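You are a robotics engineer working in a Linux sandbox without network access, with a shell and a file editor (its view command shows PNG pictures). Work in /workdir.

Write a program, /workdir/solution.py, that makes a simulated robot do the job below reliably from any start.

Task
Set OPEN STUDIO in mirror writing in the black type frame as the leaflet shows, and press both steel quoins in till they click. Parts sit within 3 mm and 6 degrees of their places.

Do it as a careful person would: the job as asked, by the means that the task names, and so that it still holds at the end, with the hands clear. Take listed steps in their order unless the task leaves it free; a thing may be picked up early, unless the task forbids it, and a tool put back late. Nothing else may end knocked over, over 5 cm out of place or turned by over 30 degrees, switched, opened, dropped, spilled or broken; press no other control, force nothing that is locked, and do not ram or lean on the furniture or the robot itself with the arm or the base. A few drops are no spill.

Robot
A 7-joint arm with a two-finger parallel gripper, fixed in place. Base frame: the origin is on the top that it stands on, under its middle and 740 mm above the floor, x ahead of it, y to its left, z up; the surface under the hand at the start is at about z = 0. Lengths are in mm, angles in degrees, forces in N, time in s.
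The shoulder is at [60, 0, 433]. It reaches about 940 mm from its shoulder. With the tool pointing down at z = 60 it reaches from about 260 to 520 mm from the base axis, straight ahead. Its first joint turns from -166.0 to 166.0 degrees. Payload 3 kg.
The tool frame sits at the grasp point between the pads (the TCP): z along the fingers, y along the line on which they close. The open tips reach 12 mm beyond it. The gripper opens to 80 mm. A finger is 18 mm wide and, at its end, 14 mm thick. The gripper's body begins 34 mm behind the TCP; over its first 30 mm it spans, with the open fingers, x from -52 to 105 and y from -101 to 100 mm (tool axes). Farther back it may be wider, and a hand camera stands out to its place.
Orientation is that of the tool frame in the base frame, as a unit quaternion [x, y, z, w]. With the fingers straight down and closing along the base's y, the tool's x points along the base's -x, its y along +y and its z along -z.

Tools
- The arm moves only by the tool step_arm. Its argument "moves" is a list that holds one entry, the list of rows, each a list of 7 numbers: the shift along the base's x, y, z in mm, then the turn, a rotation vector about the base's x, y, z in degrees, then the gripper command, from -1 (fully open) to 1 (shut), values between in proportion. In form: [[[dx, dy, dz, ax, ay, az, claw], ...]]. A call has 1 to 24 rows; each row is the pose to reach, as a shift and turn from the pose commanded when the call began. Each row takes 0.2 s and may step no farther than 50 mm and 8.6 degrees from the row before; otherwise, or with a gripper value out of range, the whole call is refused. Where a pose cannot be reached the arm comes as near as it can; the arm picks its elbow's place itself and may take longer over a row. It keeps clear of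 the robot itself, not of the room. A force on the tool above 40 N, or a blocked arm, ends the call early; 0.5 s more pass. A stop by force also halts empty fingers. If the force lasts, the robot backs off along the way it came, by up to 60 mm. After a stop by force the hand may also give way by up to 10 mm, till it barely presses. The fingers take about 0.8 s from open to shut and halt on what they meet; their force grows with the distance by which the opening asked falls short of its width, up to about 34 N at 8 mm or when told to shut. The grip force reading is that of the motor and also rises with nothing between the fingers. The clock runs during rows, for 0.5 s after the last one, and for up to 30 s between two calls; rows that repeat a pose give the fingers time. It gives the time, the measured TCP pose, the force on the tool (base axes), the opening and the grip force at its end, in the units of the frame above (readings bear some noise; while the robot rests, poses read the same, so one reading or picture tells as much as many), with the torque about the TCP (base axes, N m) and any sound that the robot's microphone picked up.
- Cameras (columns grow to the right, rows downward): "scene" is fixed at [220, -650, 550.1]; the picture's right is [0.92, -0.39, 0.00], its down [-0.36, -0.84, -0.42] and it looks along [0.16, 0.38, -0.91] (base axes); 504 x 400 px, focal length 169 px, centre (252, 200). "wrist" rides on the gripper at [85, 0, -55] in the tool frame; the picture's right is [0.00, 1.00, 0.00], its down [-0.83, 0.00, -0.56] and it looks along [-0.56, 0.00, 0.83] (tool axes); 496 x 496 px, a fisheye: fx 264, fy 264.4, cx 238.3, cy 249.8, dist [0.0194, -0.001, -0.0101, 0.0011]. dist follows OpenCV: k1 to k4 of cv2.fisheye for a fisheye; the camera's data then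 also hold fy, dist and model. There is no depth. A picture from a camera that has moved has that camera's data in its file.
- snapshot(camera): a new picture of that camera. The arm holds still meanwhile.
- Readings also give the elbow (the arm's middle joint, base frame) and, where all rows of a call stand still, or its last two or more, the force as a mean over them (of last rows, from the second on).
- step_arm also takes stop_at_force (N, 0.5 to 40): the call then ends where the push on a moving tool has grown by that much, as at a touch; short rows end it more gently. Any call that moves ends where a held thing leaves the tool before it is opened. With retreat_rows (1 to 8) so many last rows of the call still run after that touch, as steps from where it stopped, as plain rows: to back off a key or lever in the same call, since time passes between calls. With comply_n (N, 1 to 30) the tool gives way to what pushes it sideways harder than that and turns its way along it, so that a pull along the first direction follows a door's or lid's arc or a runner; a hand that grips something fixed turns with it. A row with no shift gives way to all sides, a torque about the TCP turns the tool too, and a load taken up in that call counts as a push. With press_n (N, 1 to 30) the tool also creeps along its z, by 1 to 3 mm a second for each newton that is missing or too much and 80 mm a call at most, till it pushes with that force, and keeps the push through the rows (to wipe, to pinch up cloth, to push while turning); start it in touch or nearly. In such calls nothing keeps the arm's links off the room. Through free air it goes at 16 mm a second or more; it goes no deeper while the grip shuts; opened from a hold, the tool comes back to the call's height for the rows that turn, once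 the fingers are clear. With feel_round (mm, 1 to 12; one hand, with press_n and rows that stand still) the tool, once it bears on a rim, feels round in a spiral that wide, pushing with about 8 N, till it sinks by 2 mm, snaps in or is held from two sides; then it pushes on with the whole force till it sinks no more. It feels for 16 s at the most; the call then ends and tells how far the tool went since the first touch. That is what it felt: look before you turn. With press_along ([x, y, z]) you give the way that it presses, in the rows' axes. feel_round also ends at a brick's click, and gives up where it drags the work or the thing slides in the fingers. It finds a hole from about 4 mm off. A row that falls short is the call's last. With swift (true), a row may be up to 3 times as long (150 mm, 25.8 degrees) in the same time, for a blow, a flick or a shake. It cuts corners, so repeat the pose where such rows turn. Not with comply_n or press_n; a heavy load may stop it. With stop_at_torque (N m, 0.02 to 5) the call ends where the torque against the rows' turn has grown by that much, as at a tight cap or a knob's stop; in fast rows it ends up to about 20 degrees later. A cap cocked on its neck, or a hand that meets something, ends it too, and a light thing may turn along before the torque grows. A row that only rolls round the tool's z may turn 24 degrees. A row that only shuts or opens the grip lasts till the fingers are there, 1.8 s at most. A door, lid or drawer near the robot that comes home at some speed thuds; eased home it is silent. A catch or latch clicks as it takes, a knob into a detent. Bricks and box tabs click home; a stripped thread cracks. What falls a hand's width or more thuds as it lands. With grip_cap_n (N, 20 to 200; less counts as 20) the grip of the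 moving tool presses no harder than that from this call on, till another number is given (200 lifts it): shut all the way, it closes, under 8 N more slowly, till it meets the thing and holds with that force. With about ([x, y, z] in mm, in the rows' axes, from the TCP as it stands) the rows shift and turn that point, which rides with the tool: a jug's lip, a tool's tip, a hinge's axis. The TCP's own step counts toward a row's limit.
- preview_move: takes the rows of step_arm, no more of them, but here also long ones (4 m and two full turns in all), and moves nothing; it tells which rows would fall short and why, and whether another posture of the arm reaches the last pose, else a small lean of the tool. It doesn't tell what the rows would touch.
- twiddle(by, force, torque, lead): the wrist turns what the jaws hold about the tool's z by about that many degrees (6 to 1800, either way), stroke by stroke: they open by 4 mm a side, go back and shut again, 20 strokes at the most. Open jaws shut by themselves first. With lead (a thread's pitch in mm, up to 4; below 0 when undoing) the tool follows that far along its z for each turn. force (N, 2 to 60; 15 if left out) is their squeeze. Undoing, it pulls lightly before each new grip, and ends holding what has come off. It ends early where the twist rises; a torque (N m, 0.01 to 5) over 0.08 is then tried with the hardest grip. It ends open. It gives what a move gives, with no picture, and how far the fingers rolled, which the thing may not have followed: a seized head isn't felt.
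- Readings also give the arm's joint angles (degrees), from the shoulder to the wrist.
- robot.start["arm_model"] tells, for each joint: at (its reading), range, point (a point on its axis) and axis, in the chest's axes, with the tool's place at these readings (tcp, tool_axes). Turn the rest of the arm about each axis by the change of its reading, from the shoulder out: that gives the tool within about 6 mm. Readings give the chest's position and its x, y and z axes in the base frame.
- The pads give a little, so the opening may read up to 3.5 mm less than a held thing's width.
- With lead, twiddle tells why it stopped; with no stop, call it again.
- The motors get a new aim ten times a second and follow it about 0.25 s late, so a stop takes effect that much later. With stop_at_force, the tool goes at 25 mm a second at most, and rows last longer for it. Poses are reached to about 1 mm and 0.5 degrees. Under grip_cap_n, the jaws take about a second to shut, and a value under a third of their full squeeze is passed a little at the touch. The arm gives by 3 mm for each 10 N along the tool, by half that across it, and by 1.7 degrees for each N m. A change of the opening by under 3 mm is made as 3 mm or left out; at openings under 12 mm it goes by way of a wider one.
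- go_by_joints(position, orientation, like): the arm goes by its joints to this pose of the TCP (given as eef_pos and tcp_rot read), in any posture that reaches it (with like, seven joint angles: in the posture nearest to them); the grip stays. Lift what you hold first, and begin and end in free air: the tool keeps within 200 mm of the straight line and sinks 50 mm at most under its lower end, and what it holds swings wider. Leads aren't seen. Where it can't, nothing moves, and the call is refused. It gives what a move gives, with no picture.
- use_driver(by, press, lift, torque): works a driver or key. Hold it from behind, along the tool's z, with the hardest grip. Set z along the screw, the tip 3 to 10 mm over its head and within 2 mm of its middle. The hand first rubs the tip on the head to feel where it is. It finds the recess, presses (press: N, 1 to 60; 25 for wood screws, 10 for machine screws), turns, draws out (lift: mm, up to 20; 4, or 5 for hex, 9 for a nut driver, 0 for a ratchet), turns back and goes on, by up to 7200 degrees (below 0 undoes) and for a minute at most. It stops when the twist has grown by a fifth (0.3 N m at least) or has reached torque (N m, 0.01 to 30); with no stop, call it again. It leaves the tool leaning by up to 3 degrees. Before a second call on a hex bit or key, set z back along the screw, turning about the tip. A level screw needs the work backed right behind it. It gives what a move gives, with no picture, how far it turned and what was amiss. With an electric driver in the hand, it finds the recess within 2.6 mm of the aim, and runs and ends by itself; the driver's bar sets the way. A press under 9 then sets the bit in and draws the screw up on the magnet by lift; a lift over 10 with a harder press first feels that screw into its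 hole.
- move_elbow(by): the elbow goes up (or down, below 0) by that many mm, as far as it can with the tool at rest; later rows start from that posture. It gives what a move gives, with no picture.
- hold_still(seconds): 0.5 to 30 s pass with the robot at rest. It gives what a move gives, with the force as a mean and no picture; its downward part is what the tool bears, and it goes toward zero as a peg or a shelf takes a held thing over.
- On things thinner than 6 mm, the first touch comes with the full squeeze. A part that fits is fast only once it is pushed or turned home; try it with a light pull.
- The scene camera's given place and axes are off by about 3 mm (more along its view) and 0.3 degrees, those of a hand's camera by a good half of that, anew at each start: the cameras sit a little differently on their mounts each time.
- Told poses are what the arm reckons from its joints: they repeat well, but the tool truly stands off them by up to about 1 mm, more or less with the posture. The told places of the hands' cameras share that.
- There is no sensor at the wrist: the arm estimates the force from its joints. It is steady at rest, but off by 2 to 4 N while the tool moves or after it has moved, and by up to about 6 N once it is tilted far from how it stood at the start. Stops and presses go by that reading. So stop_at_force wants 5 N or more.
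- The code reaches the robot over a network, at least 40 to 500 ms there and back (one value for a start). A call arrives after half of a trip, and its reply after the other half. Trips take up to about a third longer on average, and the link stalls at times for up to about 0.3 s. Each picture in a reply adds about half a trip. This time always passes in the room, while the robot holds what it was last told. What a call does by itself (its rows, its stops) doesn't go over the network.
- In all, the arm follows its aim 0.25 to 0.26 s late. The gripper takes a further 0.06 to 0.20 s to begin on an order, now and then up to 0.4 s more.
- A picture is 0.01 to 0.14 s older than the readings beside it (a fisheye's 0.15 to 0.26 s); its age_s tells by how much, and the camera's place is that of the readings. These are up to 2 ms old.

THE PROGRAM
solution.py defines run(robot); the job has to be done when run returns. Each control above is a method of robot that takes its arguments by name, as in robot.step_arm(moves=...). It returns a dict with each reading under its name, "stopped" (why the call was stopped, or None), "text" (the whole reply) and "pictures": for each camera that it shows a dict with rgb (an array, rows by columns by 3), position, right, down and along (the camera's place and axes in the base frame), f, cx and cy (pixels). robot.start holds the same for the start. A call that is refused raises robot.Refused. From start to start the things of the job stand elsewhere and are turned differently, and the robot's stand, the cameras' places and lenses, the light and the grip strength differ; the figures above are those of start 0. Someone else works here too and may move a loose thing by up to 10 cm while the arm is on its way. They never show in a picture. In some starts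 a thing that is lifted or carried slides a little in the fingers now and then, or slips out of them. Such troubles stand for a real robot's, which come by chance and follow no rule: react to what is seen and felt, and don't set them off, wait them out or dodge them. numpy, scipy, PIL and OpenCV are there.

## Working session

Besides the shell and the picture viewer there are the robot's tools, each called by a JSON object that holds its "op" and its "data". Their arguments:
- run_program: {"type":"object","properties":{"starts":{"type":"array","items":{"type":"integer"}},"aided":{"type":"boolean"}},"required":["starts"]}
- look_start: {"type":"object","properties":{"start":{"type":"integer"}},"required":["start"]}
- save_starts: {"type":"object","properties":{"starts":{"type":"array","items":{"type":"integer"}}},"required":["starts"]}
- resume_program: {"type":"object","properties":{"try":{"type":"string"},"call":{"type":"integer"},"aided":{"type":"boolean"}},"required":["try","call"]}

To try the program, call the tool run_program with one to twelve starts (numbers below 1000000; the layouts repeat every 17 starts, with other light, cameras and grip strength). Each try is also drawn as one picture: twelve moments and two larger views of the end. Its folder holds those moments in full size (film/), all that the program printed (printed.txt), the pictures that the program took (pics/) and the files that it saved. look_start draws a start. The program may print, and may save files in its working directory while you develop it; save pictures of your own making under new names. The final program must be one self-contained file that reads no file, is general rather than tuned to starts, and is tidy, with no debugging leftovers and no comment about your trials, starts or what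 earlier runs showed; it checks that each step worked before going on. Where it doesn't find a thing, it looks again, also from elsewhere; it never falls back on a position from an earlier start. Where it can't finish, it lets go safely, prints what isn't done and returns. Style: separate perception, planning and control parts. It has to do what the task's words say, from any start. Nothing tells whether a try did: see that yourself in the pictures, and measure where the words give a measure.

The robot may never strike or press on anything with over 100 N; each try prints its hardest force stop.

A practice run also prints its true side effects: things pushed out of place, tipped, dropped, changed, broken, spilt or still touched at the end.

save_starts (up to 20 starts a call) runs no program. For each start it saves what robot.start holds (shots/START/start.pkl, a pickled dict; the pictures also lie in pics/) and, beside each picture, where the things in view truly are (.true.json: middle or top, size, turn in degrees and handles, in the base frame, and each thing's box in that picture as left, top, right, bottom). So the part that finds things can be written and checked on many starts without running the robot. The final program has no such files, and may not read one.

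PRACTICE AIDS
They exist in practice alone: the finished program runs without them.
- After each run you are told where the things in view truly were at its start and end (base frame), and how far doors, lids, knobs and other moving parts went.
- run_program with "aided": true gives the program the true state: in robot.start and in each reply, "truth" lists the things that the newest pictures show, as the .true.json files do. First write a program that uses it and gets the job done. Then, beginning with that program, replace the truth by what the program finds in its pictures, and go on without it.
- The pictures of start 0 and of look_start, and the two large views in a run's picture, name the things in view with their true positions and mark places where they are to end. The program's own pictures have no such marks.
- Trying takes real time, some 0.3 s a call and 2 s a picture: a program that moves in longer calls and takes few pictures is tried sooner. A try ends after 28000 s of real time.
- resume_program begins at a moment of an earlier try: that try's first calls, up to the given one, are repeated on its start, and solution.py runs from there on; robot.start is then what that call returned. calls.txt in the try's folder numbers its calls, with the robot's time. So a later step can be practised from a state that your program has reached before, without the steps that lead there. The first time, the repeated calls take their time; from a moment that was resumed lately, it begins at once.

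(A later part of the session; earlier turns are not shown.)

```bash
cd /workdir && cat src/e_planning.py
```

```text
# ======================================================================================
# Planning: places, grips, landings and pushes
# ======================================================================================

HOVER, CARRY, NEAR = 45.0, 38.0, 29.0   # heights over the work: to look, to carry, to slow down
RELEASE = 6.0                           # how far the fingers open to let go


@dataclass(eq=False)
class Place:
    """Where a part belongs, in the frame's axes. It is let go one of `setbacks` behind that,
    where the fingers have room, and one of `drops` above the bed. The last block of a line has `play`
    between its neighbour and the rail. The other fields record the work done there."""
    kind: str
    home: np.ndarray
    setbacks: tuple
    drops: tuple = (0,)
    play: float = 0.0
    steps: int = 0
    pushed: int = 0
    bumps: int = 0
    locked: bool = False
    trouble: object = None


def lay_out():
    """All places in the leaflet's order, each line packed to the right and to the far rail."""
    places, y = [], FRAME_INNER[1]
    for letters, spacer in LINES:
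        x = FRAME_INNER[0]
        for kind in letters:
            home = make_pose((x - SIZE[kind][0] / 2, y - BLOCK_DEPTH / 2, BED))
            places.append(Place(kind, home, (19, 25, 31, 36) if spacer == NARROW else (19, 21, 23)))
            x -= SIZE[kind][0]
        places[-1].play = x + FRAME_INNER[0]
        places[-1].setbacks += (46, 52, 58) if spacer == NARROW else ()
        y -= BLOCK_DEPTH + SIZE[spacer][1]
        home = make_pose((0, y + SIZE[spacer][1] / 2, BED))
        places.append(Place(spacer, home, (24, 32, 40, 48)) if spacer == NARROW else
                      Place(spacer, home, (2.5,), drops=(12.6, 14, 16)))
    middle = (y - FRAME_INNER[1]) / 2
    return places + [Place(QUOIN, make_pose((x, middle, BED)), (0.7,)) for x in (QUOIN_X, -QUOIN_X)]


def misplacement(bench, part, place):
    """How far a part lies from a place, along the frame's axes, and by how much it is turned."""
    error = inverse(bench.frame @ place.home) @ part.pose
    return error[:3, 3], wrap(yaw_of(error), 180 if part.kind in REVERSIBLE else 360)


def is_home(bench, part, place):
    """Whether a part lies at a place. Until it has been pushed twice, it must lie very near."""
    (x, y, z), turn = misplacement(bench, part, place)
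    slack = 4.0 if place.kind == QUOIN else (1.0, 1.5, 2.6)[min(place.pushed, 2)]
    return (part.kind == place.kind and abs(x + place.play / 2) < 3 and abs(y) < slack
            and abs(z) < 3 and abs(turn) < 4)


def is_done(bench, place):
    return (any(is_home(bench, part, place) for part in bench.parts)
            and (place.locked or place.kind != QUOIN))


def seat(bench, place):
    """Take the part that lies at a finished place to lie just so."""
    for part in bench.parts:
        if is_done(bench, place) and is_home(bench, part, place):
            flip = 180 * round(yaw_of(inverse(bench.frame) @ part.pose) / 180)
            part.pose = bench.frame @ place.home @ make_pose((-place.play / 2, 0, 0), flip)
            part.seated = True


def lined_up(bench, part, place):
    """Whether a part lies behind its place so that a push may bring it there."""
    (x, y, z), turn = misplacement(bench, part, place)
    return (place.kind != QUOIN and place.pushed < 3 and abs(z) < 2 and abs(turn) < 8
            and -max(place.setbacks) - 6 < y < 2 and -3 < x + place.play / 2 < 4)


def part_for(bench, place, places):
    """The part to go on with for a place: one that is in the frame, else from the left first."""
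    spare = [part for part in bench.parts if part.kind == place.kind
             and not any(is_home(bench, part, other) for other in places if other is not place)]
    return min(spare, default=None, key=lambda part: (not bench.in_frame(part.pose[:3, 3]),
                                                      distance(part.pose, bench.trays[0])))


@dataclass
class Grip:
    """`hold` is the tool's pose in the part's axes, `closing` the axis that the fingers close
    along. Closing from `opening` draws the part by `drag` along the tool's y and turns it by
    `skew`. A leaning hand comes and goes straight from above or, if `slanting`, along its axis."""
    hold: np.ndarray
    closing: int
    width: float
    opening: float
    drag: float
    skew: float
    slanting: bool
    cost: float

    def at(self, pose):
        return pose @ make_pose(yaw=self.skew) @ self.hold @ make_pose((0, self.drag, 0))

    def above(self, pose, height):
        at = self.at(pose)
        return make_pose(height * at[:3, 2] / at[2, 2]) @ at if self.slanting else raised(at, height)


def fingertip_pose(point, heading, lean):
    """The tool's pose with the fingertips over a point and their lowest edge at its height."""
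    tilt = np.radians(abs(lean))
    pose = tool_pose(point, heading, lean)
    pose[:3, 3] += (*(-6 * pose[:2, 2]), FINGER_TIP * np.cos(tilt) + FINGER_HALF * np.sin(tilt))
    return pose


def setting_axis(kind):
    """The axis across which a part is held in the frame, where the fingers have room."""
    return 0 if kind == QUOIN else 1


@cache
def grips(kind, for_setting):
    """Ways to take a part, the plainest first. For setting it, the hand is upright and the
    fingers close where the frame has room for them."""
    size = SIZE[kind]
    heights = {3.5: 0, 8: 80, 12: 400} if kind in TYPE else {3.5: 0, 8: 80}
    if for_setting:
        axes, leans, skews = [setting_axis(kind)], (0, -15, 15, -30, 30), [0]
        heights = {WIDE: {11: 0}, QUOIN: {8: 0}}.get(kind, heights)
        shifts = (-3.5, 3.5) if kind == "I" else (0,)
    else:
        axes = [axis for axis in (0, 1) if size[axis] < 60]
        leans, skews = (0, -15, 15, -30, -38, -44, -49), (0, -18, 18, -32, 32, -42, 42)
        shifts = (0, -30, 30) if kind in SPACERS else (0,)
    found = []
    for axis, side, lean, height, shift, skew, drag, play in product(
            axes, (0, 180), leans, heights, shifts, skews, (0, -6, 6, -12, 12), (7, 3)):
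        slant = np.radians(abs(skew))
        span = size[axis] / np.cos(slant) + 2 * FINGER_HALF * np.tan(slant)
        on_faces = span * np.sin(slant) + 2 * FINGER_HALF * np.cos(slant) < size[1 - axis]
        opening = span + 2 * (abs(drag) + play)
        if opening <= FULL_OPENING and (not skew or on_faces and not drag):
            hold = fingertip_pose((shift, 0, height), side + 90 * (1 - axis), lean)
            cost = ((25 if for_setting else 8) * abs(lean) + heights[height] + 5 * abs(shift) + 25 * abs(drag)
                    + 25 * abs(skew) - 50 * play)
            found += [Grip(hold, axis, size[axis], opening, drag, skew, slanting, cost + slanting)
                      for slanting in {False, lean != 0}]
    return sorted(found, key=lambda grip: grip.cost)


def column(pose, height):
    """Poses on the way straight up from a pose."""
    return np.array([raised(pose, z) for z in np.linspace(0, height, 4)])


def load_boxes(kind, hold):
    """A held part in the tool's axes, just clear of the surface that it stands on."""
    return solid(kind).at(inverse(hold) @ make_pose((0, 0, 0.8)))


def can_take(kind, pose, grip, obstacles, spare):
    way = np.array([grip.above(pose, height) for height in np.linspace(0, HOVER, 7)])
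    return (clear(way, grip.opening, obstacles, spare)
            and clear(way, grip.width, obstacles, min(spare, SNUG), load_boxes(kind, grip.hold)))


def landing_way(place, setback, drop):
    """The way down to the bed, as x and z from the place. A block comes down beside its
    neighbour and slides up to it. The last of a line does so above the rail and then sinks
    into the middle of its gap; from far behind, it slides up to the rail instead."""
    top = NEAR
    if place.kind not in TYPE:
        return [(0, top), (0, drop)]
    if not place.play:
        return [(-4, top), (-4, 1), (0.3, 1), (0, 0)]
    middle = -place.play / 2
    if setback > BLOCK_DEPTH:
        return [(2, top), (2, 1), (-place.play - 0.3, 1), (middle - 0.3, 0)]
    return [(-4, top), (-4, 16), (0.3, 16), (middle, 16), (middle, 0)]


def pushes(bench, part, place, shift):
    """Pairs of tool poses at which the shut fingers begin and end the push of a part that lies
    at `shift` from its place; those with the most room, or none."""
    obstacles, goal = bench.obstacles(without=part), bench.frame @ place.home
    tips = RAIL_TOP - BED + 1.5 if part.kind in TYPE else 8
    ways = [[goal @ fingertip_pose((shift[0], y - SIZE[part.kind][1] / 2 - behind, tips), heading, lean)
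             for y in (shift[1] - 2, 0.5)]
            for behind, headings, leans in ((FINGER_HALF, (90, 270), [0]),
                                            (FINGER_THICKNESS, (0, 180), (0, -15, 15, -30, 30)))
            for heading, lean in product(headings, leans)]
    for spare in (PLANNED, SNUG, TIGHT):
        free = [(start, end) for start, end in ways if clear(column(start, NEAR), 0, obstacles, spare)
                and clear(make_pose(-2.5 * goal[:3, 1]) @ end, 0, obstacles, min(spare, SNUG))]
        if free:
            break
    return free


def usable_setbacks(bench, part, place):
    """The setbacks from which a part can be pushed on to its place; after a bump, the next
    one comes first."""
    usable = [setback for setback in place.setbacks if place.kind == QUOIN
              or pushes(bench, part, place, (-place.play / 2, -setback))]
    return list(np.roll(usable, -place.bumps))


def find_landing(bench, obstacles, place, hold, setbacks, spares):
    """Tool poses that set down a part held so, as near its place as the hand has room, or None."""
    closing, centred = setting_axis(place.kind), hold.copy()
    centred[closing, 3] = 0   # the pads centre a part; a seen offset is the arm's own error
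    for drop, spare, setback in product(place.drops, spares, setbacks):
        way = [bench.frame @ place.home @ make_pose((x, -setback, z))
               for x, z in landing_way(place, setback, drop)]
        if clear(column(way[-1] @ centred, CARRY - drop), SIZE[place.kind][closing] + RELEASE,
                 obstacles, spare):
            return [pose @ hold for pose in way]
    return None


def holds_at_place(kind, hold):
    """The same hold with the part's axes either way round, where that makes no difference."""
    return [make_pose(yaw=yaw) @ hold for yaw in ((0, 180) if kind in REVERSIBLE else (0,))]


def landing_grips(bench, part, place):
    """The grips with which a part can be set down for a place, each with its tool poses there."""
    obstacles, setbacks = bench.obstacles(without=part), usable_setbacks(bench, part, place)
    candidates = grips(part.kind, for_setting=True)
    holds = {grip.hold.tobytes(): grip.hold for grip in candidates}
    for spare in (PLANNED, SNUG):
        landings = {key: [way[-1] for either in holds_at_place(part.kind, hold) if
                          (way := find_landing(bench, obstacles, place, either, setbacks, [spare]))]
                    for key, hold in holds.items()}
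        if any(landings.values()):
            break
    return [(grip, poses) for grip in candidates if (poses := landings[grip.hold.tobytes()])]


def setting_grips(kind, pose, landings, obstacles, current, spare):
    """Those of the landing grips that take a part at `pose`, the best first."""
    def cost(option):
        grip, poses = option
        at = grip.at(pose)
        return grip.cost + effort(current, at) / 3 + min(effort(at, landing) for landing in poses)

    return (grip for grip, _ in sorted(landings, key=cost)
            if can_take(kind, pose, grip, obstacles, spare))


def direct_grips(bench, part, place, current):
    """Grips that take a part where it lies and can set it at its place, the best first."""
    return setting_grips(part.kind, part.pose, landing_grips(bench, part, place),
                         bench.obstacles(without=part), current, PLANNED)


def fetching_grips(bench, part):
    """Any grips that take a part, the plainest first."""
    obstacles = bench.obstacles(without=part)
    ranked = sorted(grips(part.kind, for_setting=False),
                    key=lambda grip: grip.cost + strain(grip.at(part.pose)))
    return (grip for spare, grip in product((PLANNED, SNUG, TIGHT), ranked)
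            if can_take(part.kind, part.pose, grip, obstacles, spare))


def resting_poses(bench, part, hold, width, place, current):
    """Free poses on the trays to put a held part down at, the nearest first. With a place, first
    come those from which it can well be set there."""
    obstacles = bench.obstacles(without=part)
    landings = [option for option in landing_grips(bench, part, place)
                if not option[0].drag] if place else []
    spots = range(-90, 91, 30)
    poses = [tray @ make_pose((x, y, TRAY_FLOOR), yaw)
             for tray, x, y, yaw in product(bench.trays, spots, spots, range(0, 360, 30))]
    poses.sort(key=lambda pose: effort(current, pose @ hold))
    room = Boxes(solid(part.kind).centre + (0, 0, 1), np.eye(3), solid(part.kind).half + (10, 10, 0))
    for spare in (ROOMY, 2 * PLANNED, None) if landings else [None]:
        for pose in poses:
            if (fits(pose, room, obstacles)
                    and clear(column(pose @ hold, CARRY), width + RELEASE, obstacles, PLANNED)
                    and (spare is None
                         or any(setting_grips(part.kind, pose, landings, obstacles, current, spare)))):
                yield pose


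def presses(bench, part, current):
    """Tool poses at which the shut fingers touch the middle of a quoin's top, the best first."""
    tops = [part.pose @ fingertip_pose((0, 0, SIZE[QUOIN][2]), heading, lean)
            for heading, lean in product(range(0, 360, 45), (0, -10, 10))]
    tops.sort(key=lambda top: effort(current, top) + lean_cost(top))
    obstacles = bench.obstacles(without=part)
    return (top for spare, top in product((PLANNED, TIGHT), tops)
            if clear(column(raised(top, -1), NEAR), 0, obstacles, spare))


def lean_cost(pose):
    return 1500 * np.hypot(*pose[:2, 2])
```

```bash
cd /workdir && cat src/f_control.py src/g_job.py
```

```text
# ======================================================================================
# Control: the arm
# ======================================================================================

class Trouble(Exception):
    """A step did not work."""


class Missing(Trouble):
    """A part is nowhere to be seen."""


class Arm:
    """Moves the tool along poses and keeps the latest readings. The rows of a call count from
    the commanded pose, `aim`; the joints stick a little, so the measured one scatters about it."""
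    ROWS = 20

    def __init__(self, robot):
        self.robot = robot
        self.mount, self.gain = np.zeros(6), np.ones(3)
        self.clicks = 0
        self.read(robot.start)
        self.aim, self.claw = self.pose, -1.0

    def read(self, reply):
        self.reply = reply
        self.pose = make_pose(reply["eef_pos"])
        self.pose[:3, :3] = Rotation.from_quat(reply["tcp_rot"]).as_matrix()
        self.opening = reply["gripper_width"]
        self.clicks += any(sound in str(reply.get("heard")) for sound in ("snap", "click"))

    def rows(self, poses):
        turns = rotvec_of(poses[:, :3, :3] @ self.aim[:3, :3].T)
        claws = np.full((len(poses), 1), self.claw)
        return [np.hstack([poses[:, :3, 3] - self.aim[:3, 3], turns, claws]).tolist()]

    def follow(self, poses, **guard):
        """Go through poses that lie a row apart. Gives whether the arm came through."""
        for first in range(0, len(poses), self.ROWS):
            chunk = np.array(poses[first:first + self.ROWS])
            self.read(self.robot.step_arm(moves=self.rows(chunk), **guard))
            error = inverse(chunk[-1]) @ self.pose
            if (self.reply["stopped"] or np.linalg.norm(error[:3, 3]) > 5
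                    or np.linalg.norm(rotvec_of(error)) > 1.5):
                self.aim = self.pose
                return False
            trust = 0.25 if np.linalg.norm(chunk[-1, :3, 3] - self.aim[:3, 3]) > 10 else 0.0
            self.aim = chunk[-1] @ turned(trust * rotvec_of(error), trust * error[:3, 3])
        return True

    def legs(self, corners, step, turn=7.5):
        return [glide(a, b, step, turn) for a, b in zip([self.aim, *corners], corners)]

    def move(self, *corners, step=40, **guard):
        """Go straight from corner to corner, with a short rest at each."""
        return self.follow([pose for leg in self.legs(corners, step) for pose in (*leg, leg[-1])],
                           **guard)

    def can_follow(self, corners):
        rows = self.rows(np.concatenate(self.legs(corners, 400, 100)))
        return not self.robot.preview_move(moves=rows).get("would fall short")

    def raise_elbow(self):
        """Turning the tool swings the elbow aside; bring it back over the line of the arm."""
        bearing = make_pose(SHOULDER, bearing_of(self.pose))
        if abs(apply(inverse(bearing), self.reply["elbow"])[1]) > 25:
            self.read(self.robot.move_elbow(by=300))

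    def set_opening(self, opening):
        self.claw = float(np.clip(1 - 2 * opening / FULL_OPENING, -1, 1))
        self.follow([self.aim] * 2)

    def look(self, spare=0.0):
        """A picture from the hand camera. The hand is masked, but for `spare` mm at the pads."""
        picture = self.robot.snapshot(camera="wrist")["pictures"]["wrist"]
        hand = (PALM + finger_boxes(self.opening + 2 * spare)).grown(1.5).at(self.pose)
        return View(picture, self.mount, hand, self.gain)


# ======================================================================================
# Control: the job
# ======================================================================================

GUARD = 8.0   # a push that ends a careful move, in N
# Ever firmer presses for a quoin. The last ones go on to the arm's own limit of 40 N.
PRESSES = [dict(step=1.5, stop_at_force=22), dict(step=1.5, stop_at_force=33), dict(step=1.5),
           dict(step=3.5)]
OVERVIEW, SEARCH_HEIGHT = 340.0, 160.0
STEPS_PER_PLACE = 30


class Job:
    def __init__(self, robot):
        self.robot, self.arm = robot, Arm(robot)
        self.places = lay_out()
        self.bench = None
        self.held = self.hold = self.grip = None   # the part in the hand, and how it is held

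    # ---- getting about ----

    def travel(self, goal, obstacles=None):
        """Go to a pose by a free route. Gives False, without moving, if there is none."""
        arm = self.arm
        obstacles = obstacles or self.bench.obstacles(without=self.held)
        load = load_boxes(self.held.kind, self.hold) if self.held else Boxes()
        for route in routes(arm.aim, goal, arm.opening, load, obstacles):
            if arm.can_follow(route):
                arrived = arm.move(*route, step=25 if self.held else 40)
                self.check_hold()
                if not arrived:
                    self.rise(20)
                    raise Trouble("the arm did not get through")
                arm.raise_elbow()
                return True
        return False

    def visit(self, goals, obstacles=None):
        """Go to the first of some poses that can be reached and take a picture there."""
        known = obstacles or self.bench.obstacles(without=self.held)
        free = (goal for goal in goals if clear(goal, FULL_OPENING, known, ROOMY))
        if any(self.travel(goal, known) for goal in islice(free, 6)):
            return self.arm.look()
        return None

    def rise(self, height):
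        self.arm.move(raised(self.arm.aim, height), step=15)
        self.check_hold()

    # ---- looking ----

    def survey(self):
        """Find the trays, the leaflet and the frame, calibrate the hand camera, find the parts."""
        self.rise(max(0.0, OVERVIEW - self.arm.pose[2, 3]))
        self.bench = self.map_bench(self.spot_trays())
        self.calibrate()
        for tray, y in product(self.bench.trays, (40, -110)):
            self.search_at(apply(tray, (0, y, 0)), STOCK)

    def spot_trays(self):
        """The trays in the scene camera's picture; the arm swings aside if it hides them."""
        start, picture = self.arm.aim, self.robot.start["pictures"]["scene"]
        for swing in (0, 35, -35, 70, -70):
            if swing:
                self.travel(make_pose((0, 0, 60), swing) @ start, STAND.grown(4))
                picture = self.robot.snapshot(camera="scene")["pictures"]["scene"]
            trays = find_trays(View(picture))
            if trays:
                return trays
        raise Trouble("the trays were not found")

    def map_bench(self, trays):
        """Fit the trays, the leaflet and the frame in a view from high above them."""
        middle = between(trays)
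        rough = STAND.grown(4) + TABLE + BACKGROUND.at(middle @ make_pose((0, 125, 0)))
        goals = [tool_pose(apply(middle, (0, y, OVERVIEW)), yaw_of(middle) + 90 + turn)
                 for turn, y in product((0, 30, -30, 60, -60), (0, 40))]
        for first in range(0, len(goals), 2):
            view = self.visit(goals[first:], rough)
            if view:
                fitted = [fit_pose(view, tray_shape, tray, ON_TABLE, reaches=(10, 6, 4, 2.5, 1.5))
                          for tray in trays]
                trays = [fit.pose if fit.support > 0.4 else tray for fit, tray in zip(fitted, trays)]
                leaflet, frame = find_leaflet(view, trays), find_frame(view, middle[:3, 3])
                if min(leaflet.support, frame.support) > 0.5:
                    return Bench(trays, leaflet.pose, frame.pose)
        raise Trouble("the frame or the leaflet was not found")

    def calibrate(self):
        """Look at the frame from four sides to find how the hand camera sits on its mount."""
        arm, bench = self.arm, self.bench
        for heights in ((90, 120, 160), (130, 170)):
            centre, now = bench.frame[:2, 3], twist_of(arm.pose)
            heading = bearing_of(tool_pose((*centre, 0))) - TWIST_MIDDLE
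            twists = sorted((-135, -45, 45, 135), key=lambda t: (abs(t - now) > 45, t * np.sign(now)))
            views = [self.visit([tool_pose((*centre, z), heading - twist) for z in heights])
                     for twist in twists]
            views = [view for view in views if view]
            if len(views) > 1:
                mount, frame, support = calibrate_mount(views, bench.frame)
                if support > 0.5:
                    arm.mount, arm.gain, bench.frame = mount, balance_white(views, frame), frame
                    return
            self.find_frame_again()
        raise Trouble("the hand camera could not be calibrated")

    def find_frame_again(self):
        bench = self.bench
        for height in (240, 300):
            view = self.visit(viewpoints(bench.frame[:3, 3], height, self.arm.pose))
            if view:
                fit = find_frame(view, bench.frame[:3, 3], bench.furniture())
                if fit.support > 0.5:
                    bench.move_frame(fit.pose)
                    return
        raise Trouble("the frame was lost from sight")

    def inspect_frame(self):
        """A picture from where the hand is, to which the frame's pose is refitted."""
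        view = self.arm.look(2.5 if self.held else 0)
        if not self.bench.track_frame(view):
            self.find_frame_again()
            raise Trouble("the frame was not where it had been")
        return view

    def search_at(self, point, kinds):
        view = self.visit(viewpoints(point, SEARCH_HEIGHT, self.arm.pose))
        if view:
            self.bench.review(view)
            self.bench.discover(view, kinds)

    def find(self, kind):
        """Look for a missing part where it was last seen, then around there, then everywhere."""
        bench, middle = self.bench, between(self.bench.trays)
        self.arm.set_opening(FULL_OPENING)
        points = [apply(middle, (x, y, 0)) for y in (20, -110, -230) for x in range(-400, 401, 133)]
        last = bench.last_seen.get(kind, self.arm.pose)[:3, 3]
        points.sort(key=lambda point: np.hypot(*(point - last)[:2]))
        for point in [last] + points:
            self.search_at(point, bench.missing())
            if kind not in bench.missing():
                return
        raise Missing(f"no {kind} part was found")

    def verify(self, part):
        """See where a part lies now that it has been handled."""
        bench = self.bench
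        view = self.inspect_frame() if bench.in_frame(part.pose[:3, 3]) else self.arm.look()
        if part not in bench.review(view, part) and part in bench.parts:
            self.search_at(part.pose[:3, 3], bench.missing())

    # ---- handling parts ----

    def check_hold(self):
        arm, part = self.arm, self.held
        if part and ("left" in (arm.reply["stopped"] or "") or arm.opening < self.grip.width - 5):
            part.pose, self.held = arm.pose @ inverse(self.hold), None
            self.bench.forget(part)
            self.rise(HOVER)
            raise Trouble(f"the {part.kind} part slipped out")

    def approach(self, part, options):
        """Hover over a part, ready for the first grip that `options` gives and the arm can reach,
        and see that the part is still there. Gives that grip, or None if there is none."""
        arm, bench, tried = self.arm, self.bench, None
        for _ in range(4):
            for grip in islice(options(), 8):
                arm.set_opening(grip.opening)
                if self.travel(grip.above(part.pose, HOVER)):
                    break
            else:
                return None
            before = part.pose
            if part not in bench.review(arm.look(), part):
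                if part in bench.parts:
                    self.search_at(before[:3, 3], bench.missing())
                raise Trouble(f"the {part.kind} part was not where it had been")
            if distance(before, part.pose) < 6 and (grip is tried or can_take(
                    part.kind, part.pose, grip, bench.obstacles(without=part), SNUG)):
                return grip
            tried = grip
        raise Trouble(f"the {part.kind} part could not be approached")

    def take(self, part, options):
        """Pick a part up. Gives False if none of the grips from `options` can be made."""
        arm, grip = self.arm, self.approach(part, options)
        if not grip:
            return False
        arm.move(grip.above(part.pose, NEAR), step=10)
        if not arm.move(grip.at(part.pose), step=4, stop_at_force=GUARD):
            arm.move(grip.above(part.pose, HOVER), step=10)
            raise Trouble(f"the fingers met something beside the {part.kind} part")
        arm.set_opening(0)
        if not -4 < arm.opening - grip.width < (grip.opening - grip.width - 4 if grip.skew else 1.5):
            arm.set_opening(grip.opening)
            arm.move(grip.above(part.pose, HOVER), step=10)
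            raise Trouble(f"the grip on the {part.kind} part failed")
        error = (inverse(grip.at(part.pose)) @ arm.pose)[:3, 3]
        self.held, self.grip, self.hold = part, grip, grip.hold @ make_pose(error * (1, 0, 1))
        arm.move(grip.above(part.pose, 1), grip.above(part.pose, CARRY), step=8)
        self.check_hold()
        return True

    def let_go(self):
        """Open the fingers, rise, and see where the part has come to lie."""
        arm, part = self.arm, self.held
        pose, self.held = arm.pose @ inverse(self.hold), None
        part.pose = make_pose((*pose[:2, 3], self.bench.floor(pose[:3, 3])), yaw_of(pose))
        arm.set_opening(self.grip.width + RELEASE)
        self.rise(HOVER)
        self.verify(part)

    def put_aside(self, place=None):
        """Put the held part down on a tray, so that it can be taken afresh for a place."""
        arm = self.arm
        poses = resting_poses(self.bench, self.held, self.hold, self.grip.width, place, arm.pose)
        for pose in islice(poses, 6):
            if self.travel(raised(pose @ self.hold, CARRY)):
                self.lower(raised(pose @ self.hold, -0.3))
                self.let_go()
                return
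        raise Trouble(f"there is no room to put the {self.held.kind} part down")

    def lower(self, pose):
        came = self.arm.move(pose, step=3, stop_at_force=GUARD)
        self.check_hold()
        return came

    def hover_over(self, place):
        """Carry the held part over its place and see how it sits in the fingers. Gives the way
        on which to set it down, or None if the hand has no room."""
        arm, bench, part = self.arm, self.bench, self.held

        def landing(hold, spares):
            return find_landing(bench, bench.obstacles(without=part), place, hold,
                                usable_setbacks(bench, part, place), spares)

        holds = sorted(holds_at_place(part.kind, self.hold),
                       key=lambda hold: effort(arm.pose, bench.frame @ place.home @ hold))
        for spare, hold in product((PLANNED, TIGHT), holds):
            way = landing(hold, [spare])
            if way and self.travel(raised(way[0], CARRY - NEAR)):
                self.hold, part.pose = hold, arm.pose @ inverse(hold)
                fit = fit_held(self.inspect_frame(), part.kind, part.pose, self.grip.closing)
                self.hold = inverse(fit.pose) @ arm.pose
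                return landing(self.hold, (PLANNED, SNUG, TIGHT))
        return None

    def land(self, place):
        """Set the held part down in the frame. Gives False if the hand has no room for that."""
        poses = self.hover_over(place)
        if not poses:
            return False
        self.arm.move(poses[0], step=10)
        for before, pose in zip(poses, poses[1:]):
            if pose[2, 3] > before[2, 3] - 0.5:
                self.arm.move(pose, step=0.7, stop_at_force=6)
            elif not self.lower(pose) and self.arm.pose[2, 3] > poses[-1][2, 3] + 3:
                self.rise(poses[0][2, 3] - self.arm.pose[2, 3])
                place.bumps += 1
                if place.bumps % 2 == 0:
                    return False
                raise Trouble(f"the {self.held.kind} part met something in the frame")
        self.let_go()
        return True

    def push_home(self, part, place):
        """Push a part to its place with the shut fingers. Gives False if they have no room."""
        arm = self.arm
        arm.set_opening(0)
        ways = pushes(self.bench, part, place, misplacement(self.bench, part, place)[0])
        for start, end in sorted(ways, key=lambda way: effort(arm.pose, way[0]) + lean_cost(way[0])):
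            if self.travel(raised(start, NEAR)):
                break
        else:
            return False
        place.pushed += 1
        if arm.move(start, step=4, stop_at_force=GUARD):
            back, begun = unit((start - end)[:3, 3]), arm.pose
            if distance(start, end) < 8 or arm.move(make_pose(3 * back) @ end, step=3,
                                                    stop_at_force=GUARD):
                arm.move(end, step=0.7, stop_at_force=6)
            part.pose = make_pose(-back * max(0.0, distance(begun, arm.pose) - 2)) @ part.pose
            arm.move(make_pose(2 * back) @ arm.aim)
        self.rise(HOVER)
        self.verify(part)
        return True

    def press_in(self, part, place):
        """Press a quoin down with the shut fingers, harder each time, until it clicks."""
        arm = self.arm
        arm.set_opening(0)
        for top in presses(self.bench, part, arm.pose):
            if self.travel(raised(top, NEAR)):
                break
        else:
            raise Trouble("there is no room to press the quoin")
        arm.move(raised(top, 4), step=4, stop_at_force=GUARD)
        clicks = arm.clicks
        for press in PRESSES:
            arm.move(raised(top, -24), **press)
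            arm.move(raised(top, 4), step=4)
            place.locked = arm.clicks > clicks
            if place.locked:
                break
        place.steps += 0 if place.locked else STEPS_PER_PLACE // 3
        self.rise(HOVER)
        self.verify(part)
        if not place.locked:
            raise Trouble("the quoin did not click")

    # ---- the sequence ----

    def advance(self, place):
        """Take the next step toward filling a place."""
        bench = self.bench
        if self.held:
            if self.held.kind != place.kind:
                self.put_aside()
            elif not self.land(place):
                self.put_aside(place)
            return
        part = part_for(bench, place, self.places)
        if part is None:
            self.find(place.kind)
        elif place.kind == QUOIN and is_home(bench, part, place):
            self.press_in(part, place)
        elif not (lined_up(bench, part, place) and self.push_home(part, place)):
            place.pushed = 0
            if self.take(part, lambda: direct_grips(bench, part, place, self.arm.pose)):
                return
            if not self.take(part, lambda: fetching_grips(bench, part)):
                raise Trouble(f"the {part.kind} part cannot be reached")
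            self.put_aside(place)

    def open_places(self):
        return [place for place in self.places if not is_done(self.bench, place)]

    def set_forme(self):
        """Fill the places in their order, and look the whole frame over at the end."""
        for _ in range(3):
            while self.open_places():
                place = self.open_places()[0]
                place.steps += 1
                try:
                    self.advance(place)
                except Missing:
                    raise
                except Trouble as trouble:
                    place.trouble = trouble
                seat(self.bench, place)
                if place.steps > STEPS_PER_PLACE and not is_done(self.bench, place):
                    raise Trouble(f"the {place.kind} part could not be set: {place.trouble}")
            self.arm.set_opening(FULL_OPENING)
            self.search_at(self.bench.frame[:3, 3], [])
            if not self.open_places():
                return

    def withdraw(self):
        """Put down what the hand still holds and lift it clear."""
        if self.held:
            try:
                self.put_aside()
            except Trouble:
                if self.held:
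                    self.lower(raised(self.arm.aim, -self.arm.aim[2, 3]))
                    self.arm.set_opening(self.grip.width + RELEASE)
                    self.held = None
        self.rise(max(0.0, SEARCH_HEIGHT - self.arm.pose[2, 3]))


def run(robot):
    job = Job(robot)
    try:
        job.survey()
        job.set_forme()
    except (Trouble, robot.Refused) as trouble:
        print(f"Stopped: {trouble}.")
    job.withdraw()
    undone = job.open_places() if job.bench else job.places
    print("Not done: " + ", ".join(place.kind for place in undone) if undone else
          "OPEN STUDIO is set and both quoins have clicked.")
```

```bash
cd /workdir && cat src/b_perception.py
```

```text
# ======================================================================================
# Perception: pictures, edge models and pose fitting
# ======================================================================================

class View:
    """A picture with its camera. `mount` corrects the told camera pose (shift, turn), `gain`
    its colour cast; `hand` is the part of the robot that is in the way."""

    def __init__(self, picture, mount=np.zeros(6), hand=Boxes(), gain=np.ones(3)):
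        self.picture, self.hand = picture, hand
        self.rgb = (picture["rgb"] * gain).astype(np.float32)
        told = np.eye(4)
        told[:3, :3] = np.column_stack([picture[k] for k in ("right", "down", "along")])
        told[:3, 3] = picture["position"]
        self.pose = told @ turned(mount[3:], mount[:3])
        self.eye = self.pose[:3, 3]
        self.fisheye = picture.get("model") == "fisheye"

    def project(self, points):
        x, y, z = np.moveaxis((points - self.eye) @ self.pose[:3, :3], -1, 0)
        lens = self.picture
        if self.fisheye:
            radius = np.hypot(x, y) + 1e-9
            angle = np.arctan2(radius, z)
            scale = angle * np.polyval([*lens["dist"][::-1], 1], angle ** 2) / radius
        else:
            scale = 1 / np.maximum(z, 1e-6)
        return np.stack([lens["cx"] + lens["f"] * x * scale,
                         lens["cy"] + lens.get("fy", lens["f"]) * y * scale], -1)

    def shows(self, points, hiders=Boxes()):
        """For each point, whether it lies in the picture and nothing hides it."""
        height, width = self.rgb.shape[:2]
        u, v = self.project(points).T
        inside = (u > 4) & (u < width - 5) & (v > 4) & (v < height - 5)
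        if self.fisheye:
            inside &= np.hypot(u - self.picture["cx"], v - self.picture["cy"]) < 0.55 * width
        inside[inside] = ~(self.hand + hiders).hide(self.eye, points[inside])
        return inside

    def colours(self, pixels):
        """The colours at an array of pixels (rows by columns by 2)."""
        pixels = np.clip(pixels, -10, 2000).astype(np.float32)
        return np.maximum(cv2.remap(self.rgb, pixels, None, cv2.INTER_CUBIC), 0)

    def from_above(self, centre, half, step, hiders=Boxes()):
        """A square of a level plane as seen from above (rows along y), and where it is seen."""
        line = np.arange(-round(half / step), round(half / step) + 1) * step
        x, y = np.meshgrid(centre[0] + line, centre[1] + line)
        points = np.dstack([x, y, np.full_like(x, centre[2])])
        seen = self.shows(points.reshape(-1, 3), hiders).reshape(x.shape)
        return self.colours(self.project(points)), seen, points


# What an edge looks like: lighter outside, darker outside, either, or either with wood inside.
LIGHTER, DARKER, EITHER, WOODEN = 1, -1, 0, 2


@dataclass
class Edges:
    """Points on edges, their direction, the outward way, and what they look like."""
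    points: np.ndarray
    along: np.ndarray
    outward: np.ndarray
    polarity: np.ndarray

    @classmethod
    def line(cls, start, end, outward, polarity=EITHER, step=1.5):
        start, end = np.array(start, float), np.array(end, float)
        length = np.linalg.norm(end - start)
        trim = min(1.0, length / 4) if length > 6 else length / 4
        share = np.linspace(trim, length - trim, max(2, round(length / step))) / length
        n = len(share)
        return cls(start + share[:, None] * (end - start), np.tile(unit(end - start), (n, 1)),
                   np.tile(np.array(outward, float), (n, 1)), np.full(n, polarity))

    @classmethod
    def polygon(cls, corners, z, polarity=EITHER, step=1.5):
        """The sides of a level polygon with clockwise corners."""
        corners = np.array(corners, float)
        return cls.join([cls.line((*a, z), (*b, z), unit(np.array([a[1] - b[1], b[0] - a[0], 0])),
                                  polarity, step)
                         for a, b in zip(corners, np.roll(corners, -1, 0))])

    @classmethod
    def rectangle(cls, span, z, polarity=EITHER, step=1.5):
        x0, x1, y0, y1 = span
        return cls.polygon([(x0, y1), (x1, y1), (x1, y0), (x0, y0)], z, polarity, step)

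    @classmethod
    def join(cls, sets):
        return cls(*[np.concatenate(field) for field in zip(*[vars(e).values() for e in sets])])

    def where(self, keep):
        return Edges(*[field[keep] for field in vars(self).values()])

    def facing(self, eye):
        return np.sum(self.outward * (eye - self.points), 1) > 0

    def at(self, pose):
        turn = pose[:3, :3].T
        return Edges(apply(pose, self.points), self.along @ turn, self.outward @ turn,
                     self.polarity)


def box_edges(size, eye):
    """The edges of a wooden box as seen from the eye."""
    half, middle, axes = np.array(size) / 2, np.array([0, 0, size[2] / 2]), np.eye(3)
    lines = []
    for k, s, t in product(range(3), (-1, 1), (-1, 1)):
        a, b = s * axes[(k + 1) % 3], t * axes[(k + 2) % 3]
        centre = middle + (a + b) * half
        lit = [n @ unit(eye - centre) > 0.04 for n in (a, b)]
        if any(lit):
            lines.append(Edges.line(centre - axes[k] * half, centre + axes[k] * half,
                                    b if lit[0] else a, WOODEN,
                                    size[k] / (40 if size[k] > 99 else 20)))
    return Edges.join(lines)


class Glyph:
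    """The raised face of a type block."""
    SCALE, SPAN = 10, 60

    def __init__(self, width, outlines):
        self.half = np.array([width, BLOCK_DEPTH]) / 2
        polygons = [np.array([p.split(",") for p in text.split()], float) for text in outlines]
        self.rim = Edges.join([Edges.polygon(p, TYPE_HEIGHT, LIGHTER, 1.2) for p in polygons])
        self.mask = np.zeros((self.SCALE * self.SPAN,) * 2, np.uint8)
        cv2.fillPoly(self.mask, [self.cells(p) for p in polygons], 1)

    def cells(self, points):
        cells = np.round((points[..., :2] + self.SPAN / 2) * self.SCALE)
        return np.clip(cells, 0, self.SCALE * self.SPAN - 1).astype(np.int32)

    def covers(self, points):
        cells = self.cells(points)
        return self.mask[cells[..., 1], cells[..., 0]] > 0

    def shades(self, points, eye):
        """Whether the line of sight through each point passes through the relief."""
        sight = (eye - points) / np.maximum(eye[2] - points[:, 2:], 1)
        return np.any([self.covers(points + sight * (z - points[:, 2:]))
                       for z in np.linspace(BODY_HEIGHT, TYPE_HEIGHT, 4)], 0)

    def edges(self, eye):
        """The border of the inked patch: the relief's foot on the near side, else its top."""
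        rim = self.rim.at(np.eye(4))
        rim.points[rim.facing(eye), 2] = BODY_HEIGHT + 0.2
        beside = rim.points + 0.7 * rim.outward
        behind = eye + (beside - eye) * (BODY_HEIGHT - eye[2]) / (beside[:, 2:] - eye[2])
        rim.polarity = np.where((abs(behind[:, :2]) < self.half).all(1), LIGHTER, EITHER)
        return rim.where(~self.shades(rim.points + rim.outward, eye))


GLYPHS = {kind: Glyph(*block) for kind, block in TYPE.items()}
CLOSE_VIEW = 185.0   # nearer than this, the edges of a block's body show well


def part_shape(kind):
    """A function that gives the edges of a part for an eye in the part's own axes."""
    x, y, z = SIZE[kind]

    def block(eye):
        glyph = GLYPHS[kind]
        if np.linalg.norm(eye) > CLOSE_VIEW:
            return glyph.edges(eye)
        body = box_edges((x, y, BODY_HEIGHT), eye)
        plain = ~glyph.shades(body.points - 1.5 * body.outward, eye)
        return Edges.join([glyph.edges(eye), body.where(plain)])

    def spacer(eye):
        return box_edges((x, y, z), eye)

    def quoin(eye):
        core = [Edges.line((2 - x / 2, s * QUOIN_CORE, z), (x / 2 - 2, s * QUOIN_CORE, z),
                           (0, s, 0), LIGHTER) for s in (-1, 1) if s * eye[1] > -25]
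        top = Edges.rectangle((-x / 2, x / 2, -y / 2, y / 2), z - 0.3)
        return Edges.join([*core, top.where(abs(top.points[:, 1]) > 4)])

    return block if kind in TYPE else quoin if kind == QUOIN else spacer


def frame_shape(eye):
    (a, b), (c, d) = FRAME_OUTER, FRAME_INNER
    outer = Edges.rectangle((-a, a, -b, b), RAIL_TOP, LIGHTER, 3)
    inner = Edges.rectangle((-c, c, -d, d), RAIL_TOP - 1.5, DARKER, 5)
    return Edges.join([outer.where(~outer.facing(eye)), inner.where(inner.facing(eye)),
                       Edges.rectangle(LABEL, RAIL_TOP, DARKER)])


def tray_shape(eye):
    a, b = TRAY_HALF
    rim = Edges.rectangle((-a, a, -b, b), TRAY_RIM, LIGHTER, 6)
    rim.points[rim.facing(eye), 2] = 0
    return rim


def leaflet_shape(eye):
    return Edges.join([Edges.polygon(p, 0, LIGHTER, 3) for p in LEAFLET_PRINTS]).at(LEAFLET_FACE)


def edge_axes(view, edges):
    """The pixels of edge points, and the ways along and out across them in the picture."""
    pixels = view.project(edges.points)
    along = unit(view.project(edges.points + 0.1 * edges.along) - pixels)
    normal = along[:, ::-1] * (-1, 1)
    outward = view.project(edges.points + 0.1 * edges.outward) - pixels
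    return pixels, along, normal * np.where(np.sum(normal * outward, 1) < 0, -1, 1)[:, None]


def edge_contrast(inside, outside, polarity):
    """How strong an edge is, from the colours on its two sides. Warm counts as light, so that
    wood stands out even from ink that glares."""
    change = outside - inside
    wood = ramp((inside[..., 0] + 4) / (inside[..., 2] + 4), 1.05, 1.25)
    unsigned = np.sqrt(np.mean(change ** 2, -1)) * np.where(polarity == WOODEN, wood, 1)
    return np.where(abs(polarity) == 1, polarity * (change @ (0.8, 0.35, -0.25)), unsigned)


def find_edges(view, edges, reach):
    """Search across each edge, `reach` pixels either way. Gives the normals in the picture,
    how far along them the edges were found, and their contrast (0 where there is none)."""
    pixels, along, normal = edge_axes(view, edges)
    steps = np.arange(-round(2 * reach) - 3, round(2 * reach) + 4) / 2
    across = pixels[:, None] + steps[:, None] * normal[:, None]
    profile = np.mean([view.colours(across + k * along[:, None]) for k in (-1, 0, 1)], 0)
    score = edge_contrast(profile[:, :-4], profile[:, 4:], edges.polarity[:, None])
    before, middle, after = score[:, :-2], score[:, 1:-1], score[:, 2:]
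    peaks = np.where((middle >= before) & (middle >= after), np.maximum(middle, 0), 0)
    best = np.argmax(np.sqrt(peaks) * (1 - 0.4 * (steps[3:-3] / reach) ** 2), 1)
    a, b, c, peak = (field[np.arange(len(best)), best] for field in (before, middle, after, peaks))
    offset = steps[best + 3] + np.clip(0.25 * (a - c) / np.minimum(a - 2 * b + c, -1e-6), -0.5, 0.5)
    return normal, offset, peak


@dataclass
class Evidence:
    """Edge offsets in pixels, their weights, and their slopes by a shift and a turn of the
    thing and of the camera, each in its own axes."""
    offset: np.ndarray
    weight: np.ndarray
    by_pose: np.ndarray
    by_camera: np.ndarray
    seen: float


def edges_in_view(view, shape, pose, hiders):
    """The edges of a shape that the camera sees, and which share of them that is."""
    edges = shape(apply(inverse(pose), view.eye)).at(pose)
    shown = view.shows(edges.points, hiders)
    return edges.where(shown), shown.mean() if shown.sum() >= 8 else 0.0


def gather_evidence(view, shape, pose, hiders, reach):
    placed, seen = edges_in_view(view, shape, pose, hiders)
    if not seen:
        return None
    normal, offset, contrast = find_edges(view, placed, reach)
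    pixels = view.project(placed.points)
    slope = np.column_stack([np.sum(normal * (view.project(placed.points + 0.1 * axis) - pixels), 1)
                             for axis in np.eye(3)]) / 0.1

    def slopes(frame):
        local = slope @ frame[:3, :3]
        return np.hstack([local, np.radians(np.cross(apply(inverse(frame), placed.points), local))])

    return Evidence(offset, np.clip((contrast - 6) / 20, 0, 1), slopes(pose), -slopes(view.pose),
                    seen)


def robust_step(slopes, offset, weight, pull, sigma, scale):
    """The least squares step on the offsets, with outliers weighed down and with a prior
    that asks for the step `pull`, give or take `sigma`."""
    step = np.zeros(slopes.shape[1])
    for widen in (3, 2, 1, 1, 1):
        trust = weight / (1 + ((offset - slopes @ step) / (scale * widen)) ** 2) ** 2
        weighted = slopes.T * trust
        step = np.linalg.solve(weighted @ slopes + np.diag(sigma ** -2.0),
                               weighted @ offset + pull / sigma ** 2)
    return step


# How far a pose may be from its first guess, by its own x, y, z and the turns about them.
RESTING = np.array([5, 5, 0.3, 0.03, 0.03, 8])
ON_TABLE = np.array([10, 10, 0.05, 0.01, 0.01, 5])


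@dataclass
class Fit:
    pose: np.ndarray
    support: float = 0.0   # how well the picture bears out the edges in view, both ways, 0 to 1
    agreeing: float = 0.0  # the share of the edges in view that it bears out
    seen: float = 0.0      # the share of the edges that is in view


def fit_pose(view, shape, guess, sigma=RESTING, hiders=Boxes(), reaches=(6, 4, 2.5, 1.5, 1.5)):
    """Move a shape from a first guess until its edges lie on the picture's."""
    pose = guess
    for reach in reaches:
        found = gather_evidence(view, shape, pose, hiders, reach)
        if found is None:
            return Fit(guess)
        back = inverse(pose) @ guess
        pull = np.r_[back[:3, 3], rotvec_of(back)]
        step = robust_step(found.by_pose, found.offset, found.weight, pull, sigma, 0.5 * reach)
        pose = pose @ turned(step[3:], step[:3])
    agrees = (abs(found.offset - found.by_pose @ step) < 0.9) * np.minimum(1, 3 * found.weight)
    telling = unit(found.by_pose[:, :2]) ** 2
    along_x, along_y = agrees @ telling / np.maximum(telling.sum(0), 1)
    return Fit(pose, float(np.sqrt(along_x * along_y)), agrees.mean(), found.seen)


def best_shift(view, shape, guess, hiders, span):
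    """The guess, shifted by up to `span` (along its x, y, z) to where the edges are strongest."""
    edges, seen = edges_in_view(view, shape, guess, hiders)
    if not seen:
        return guess
    shifts = np.array(list(product(*[np.arange(-s, s + 0.1) for s in span])))
    pixels = view.project(edges.points + (shifts @ guess[:3, :3].T)[:, None])
    normal = 1.2 * edge_axes(view, edges)[2]
    inside, outside = view.colours(pixels - normal), view.colours(pixels + normal)
    score = np.tanh(edge_contrast(inside, outside, edges.polarity) / 35).mean(1)
    return guess @ make_pose(shifts[np.argmax(score)])


def fit_part(view, kind, guess, hiders=Boxes(), span=(4, 4, 0)):
    """The pose of a resting part near a guess."""
    shape, best = part_shape(kind), Fit(guess)
    for turn in (0, -2.5, 2.5) if kind in SPACERS else (0,):
        if best.support < 0.7:
            start = best_shift(view, shape, guess @ make_pose(yaw=turn), hiders, span)
            fit = fit_pose(view, shape, start, RESTING, hiders, (4, 2.5, 1.5, 1.5))
            best = max(fit, best, key=lambda f: f.support)
    return best


def fit_held(view, kind, guess, closing):
    """The pose of a part that is held across its axis `closing`. It may have slid between the
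    pads or turned about that axis."""
    shape, across = part_shape(kind), np.arange(3) == closing
    start = best_shift(view, shape, guess, Boxes(), np.where(across, 1, (2, 2, 0)))
    firm = fit_pose(view, shape, start, np.r_[0.6, 0.6, 0.2, 0.2, 0.2, 0.2], reaches=(3, 2, 1.5))
    sigma = np.r_[np.where(across, 0.4, 4), np.where(across, 8, 0.3)]
    starts = [best_shift(view, shape, guess @ turned(across * tilt), Boxes(), np.where(across, 0, 9))
              for tilt in ((0,) if firm.agreeing > 0.8 else (0, -7, 7, -15, 15))]
    slid = max((fit_pose(view, shape, start, sigma, reaches=(5, 3, 2, 1.5, 1.5)) for start in starts),
               key=lambda fit: fit.agreeing)
    return slid if slid.agreeing > firm.agreeing + 0.12 else firm


def calibrate_mount(views, frame):
    """The hand camera's error on its mount, from views of the frame from several sides.
    Gives that correction, the frame's pose and the least support among the views."""
    mount = np.zeros(6)
    sigma = np.array([10, 10, 0.05, 0.01, 0.01, 5, 3, 3, 3, 0.25, 0.25, 0.25])
    for reach in (8, 5, 3, 2, 1.5, 1.5):
        found = [gather_evidence(View(v.picture, mount, v.hand), frame_shape, frame, Boxes(), reach)
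                 for v in views]
        if any(f is None for f in found):
            return mount, frame, 0.0
        pull = np.r_[0, 0, -frame[2, 3], 0, 0, 0, -mount]
        step = robust_step(np.vstack([np.hstack([f.by_pose, f.by_camera]) for f in found]),
                           np.concatenate([f.offset for f in found]),
                           np.concatenate([f.weight for f in found]), pull, sigma, 0.5 * reach)
        frame = frame @ make_pose(step[:3], step[5])
        mount = mount + step[6:]
    return mount, frame, min(np.mean((abs(f.offset) < 0.8) & (f.weight > 0.2)) for f in found)


def balance_white(views, frame):
    """The gains that make the frame's bed grey."""
    bed = apply(frame, list(product(range(-60, 61, 10), range(-40, 51, 10), [BED])))
    colour = np.median(np.vstack([v.colours(v.project(bed)[None])[0][v.shows(bed)] for v in views]), 0)
    return colour.mean() / colour


# ======================================================================================
# Perception: finding things without a first guess
# ======================================================================================

def tones(rgb):
    """Logarithmic lightness, redness and yellowness."""
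    red, green, blue = np.moveaxis(np.log(rgb + 4), -1, 0)
    return green, red - green, green - blue


def stencil(paint, half, step, yaw):
    """A square template: `paint` gives its values from points in the turned thing's axes."""
    line = np.arange(-round(half / step), round(half / step) + 1) * step
    x, y = np.meshgrid(line, line)
    return paint(np.dstack([x, y]) @ make_pose(yaw=yaw)[:2, :2]).astype(np.float32)


def band(points, half, inner, outer):
    """Even weights, adding up to 1, on a band between two offsets of a rectangle."""
    beyond = (abs(points) - half).max(-1)
    inside = (beyond > inner) & (beyond <= outer)
    return inside / inside.sum()


def best_matches(image, points, paint, half, yaws, count, apart):
    """The poses, with their scores, at which a turned template answers most to an image."""
    step = points[0, 1, 0] - points[0, 0, 0]
    answers = np.array([cv2.filter2D(image.astype(np.float32), -1, stencil(paint, half, step, yaw),
                                     borderType=cv2.BORDER_CONSTANT) for yaw in yaws])
    score, matches = answers.max(0), []
    for _ in range(count):
        cell = np.unravel_index(np.argmax(score), score.shape)
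        yaw = yaws[np.argmax(answers[:, cell[0], cell[1]])]
        matches.append((make_pose((*points[cell][:2], 0), yaw), float(score[cell])))
        score[np.linalg.norm(points - points[cell], axis=2) < apart] = -np.inf
    return matches


def find_trays(view):
    """The two red-brown trays, left and right as seen from the robot, or None."""
    rgb, seen, points = view.from_above((*SHOULDER[:2], TRAY_RIM), 1050, 6)
    _, red, yellow = tones(cv2.GaussianBlur(rgb, (0, 0), 1))
    wood = np.where(seen, ramp(red, 0.14, 0.27) * (yellow < 0.6), 0.3)
    half = TRAY_HALF.mean()
    matches = best_matches(wood, points, lambda p: band(p, half, -half, 0) - band(p, half, 0, 28),
                           225, np.arange(0, 90, 5), 5, 200)
    pairs = []
    for (left, a), (right, b) in product(matches, matches):
        line = right[:2, 3] - left[:2, 3]
        yaw = np.degrees(np.arctan2(line[1], line[0]))
        turns = [wrap(yaw_of(tray) - yaw, 90) for tray in (left, right)]
        robot = apply(inverse(make_pose(left[:3, 3], yaw)), SHOULDER)
        if 440 < np.hypot(*line) < 660 and robot[1] < 0 and max(map(abs, turns)) < 20:
            pairs.append((min(a, b), [make_pose(tray[:3, 3], yaw + turn)
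                                      for tray, turn in zip((left, right), turns)]))
    score, trays = max(pairs, key=lambda pair: pair[0], default=(0, None))
    return trays if score > 0.3 else None


def between(trays):
    """The pose midway between the trays, with x to the right one."""
    left, right = (tray[:3, 3] for tray in trays)
    return make_pose((left + right) / 2, np.degrees(np.arctan2(*(right - left)[1::-1])))


def find_leaflet(view, trays):
    """The leaflet behind the trays, by the two dark prints at its foot."""
    edges = leaflet_shape(None)
    sides = np.array([edges.points + k * edges.outward for k in (3, -3)])
    guesses = np.array([between(trays) @ make_pose((x, y, 0), yaw) for x, y, yaw in
                        product(range(-72, 61, 4), range(120, 181, 4), range(-6, 7, 2))])
    points = (np.einsum("gij,spj->gspi", guesses[:, :3, :3], sides)
              + guesses[:, None, None, :3, 3])
    light = tones(view.colours(view.project(points).reshape(len(guesses), -1, 2)))[0]
    outside, inside = np.moveaxis(light.reshape(len(guesses), 2, -1), 1, 0)
    best = guesses[np.argmax(np.clip(outside - inside, -1, 1).mean(1))]
    return fit_pose(view, leaflet_shape, best, ON_TABLE)


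def find_frame(view, around, hiders=Boxes()):
    """The black frame, the right way round by its label."""
    rgb, seen, points = view.from_above((*around[:2], RAIL_TOP), 330, 3)
    light, red, _ = tones(rgb)
    dark = ramp(np.percentile(light[seen], 70) - light, 0.1, 0.7) * ramp(red, 0.45, 0.2)
    matches = best_matches(np.where(seen, dark, 0.3), points,
                           lambda p: band(p, FRAME_OUTER, -13, 0) - band(p, FRAME_OUTER, 3, 15),
                           145, np.arange(0, 180, 3), 1, 0)
    guesses = [matches[0][0] @ make_pose(yaw=yaw) for yaw in (0, 180)]
    fits = [fit_pose(view, frame_shape, guess, ON_TABLE, hiders) for guess in guesses]
    x0, x1, y0, y1 = LABEL
    label = np.array([[(x, (y0 + y1) / 2 + y, RAIL_TOP) for x in np.linspace(x0 + 2, x1 - 2, 15)]
                      for y in (-2, 2)])
    return max(fits, key=lambda f: f.support + np.mean(
        tones(view.colours(view.project(apply(f.pose, label))))[0]))


def darkness(kind, points):
    """Where the top of a type block or a quoin is dark."""
    return GLYPHS[kind].covers(points) if kind in TYPE else abs(points[..., 1]) < QUOIN_CORE


def top_pattern(kind):
    """Template weights for the top of a part: positive where it is light."""
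    half = SIZE[kind][:2] / 2

    def paint(points):
        if kind in SPACERS:
            return band(points, half, -8, 0) - band(points, half, 1, 8)
        inside = (abs(points) < half).all(-1)
        dark = darkness(kind, points) & inside
        return (inside & ~dark) / np.sum(inside & ~dark) - dark / dark.sum()

    return paint


def likeness(view, kind, pose, hiders):
    """How well the top of a supposed part shows the colours of its kind, from 0 to 1."""
    x, y, z = SIZE[kind]
    grid = np.array(list(product(np.arange(0.8 - x / 2, x / 2 - 0.5),
                                 np.arange(0.8 - y / 2, y / 2 - 0.5), [min(z, BODY_HEIGHT)])))
    grid = grid[view.shows(apply(pose, grid), hiders)]
    if len(grid) < 100:
        return 0.0
    rgb = view.colours(view.project(apply(pose, grid))[None])[0]
    light, red, yellow = tones(rgb)
    warmth = red + yellow
    if kind in SPACERS:
        return float(np.median(warmth) > 0.2 and (np.median(red - yellow) > 0.15) == (kind == NARROW))
    dark = (darkness(kind, grid) if kind == QUOIN else
            GLYPHS[kind].shades(grid, apply(inverse(pose), view.eye)))
    if dark.all() or not dark.any() or (np.median(warmth[~dark]) < 0.14) != (kind == QUOIN):
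        return 0.0
    if kind in TYPE and (np.median(red[dark]) < -0.1) != (kind == "leaf"):
        return 0.0
    cues = [light + warmth, rgb @ (1, 0, -1)] if kind in TYPE else [light]
    return max(0.0, *(np.corrcoef(cue, ~dark)[0, 1] for cue in cues))


def guess_parts(view, kinds, hiders):
    """Rough poses, as kind and pose of the top, for parts around the point under the camera."""
    height = TYPE_HEIGHT + 2
    rgb, seen, points = view.from_above((*view.eye[:2], height), min(1.4 * view.eye[2], 230), 1.5,
                                        hiders)
    light, red, yellow = tones(rgb)
    contrast = np.tanh((light + red - cv2.GaussianBlur(light + red, (0, 0), 4)) / 0.15)
    warmth = cv2.GaussianBlur(red + yellow, (0, 0), 1)
    inked = np.where(contrast > 0, contrast, contrast * ramp(warmth, 0.7, 0.35))
    features = {NARROW: [red - yellow], WIDE: [contrast, red + yellow],
                QUOIN: [np.where(contrast > 0, contrast * (2 * ramp(warmth, 0.5, 0.2) - 1), inked)]}
    for kind in kinds:
        half = np.hypot(*SIZE[kind][:2]) / 2 + (8 if kind in SPACERS else 0)
        yaws = np.arange(0, 180 if kind in REVERSIBLE else 360, min(7.5, 220 / half))
        for image in features.get(kind, [inked]):
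            image = np.where(seen, image, np.median(image[seen]))
            for pose, _ in best_matches(image, points, top_pattern(kind), half, yaws, 4, 14):
                yield kind, raised(pose, height)
```

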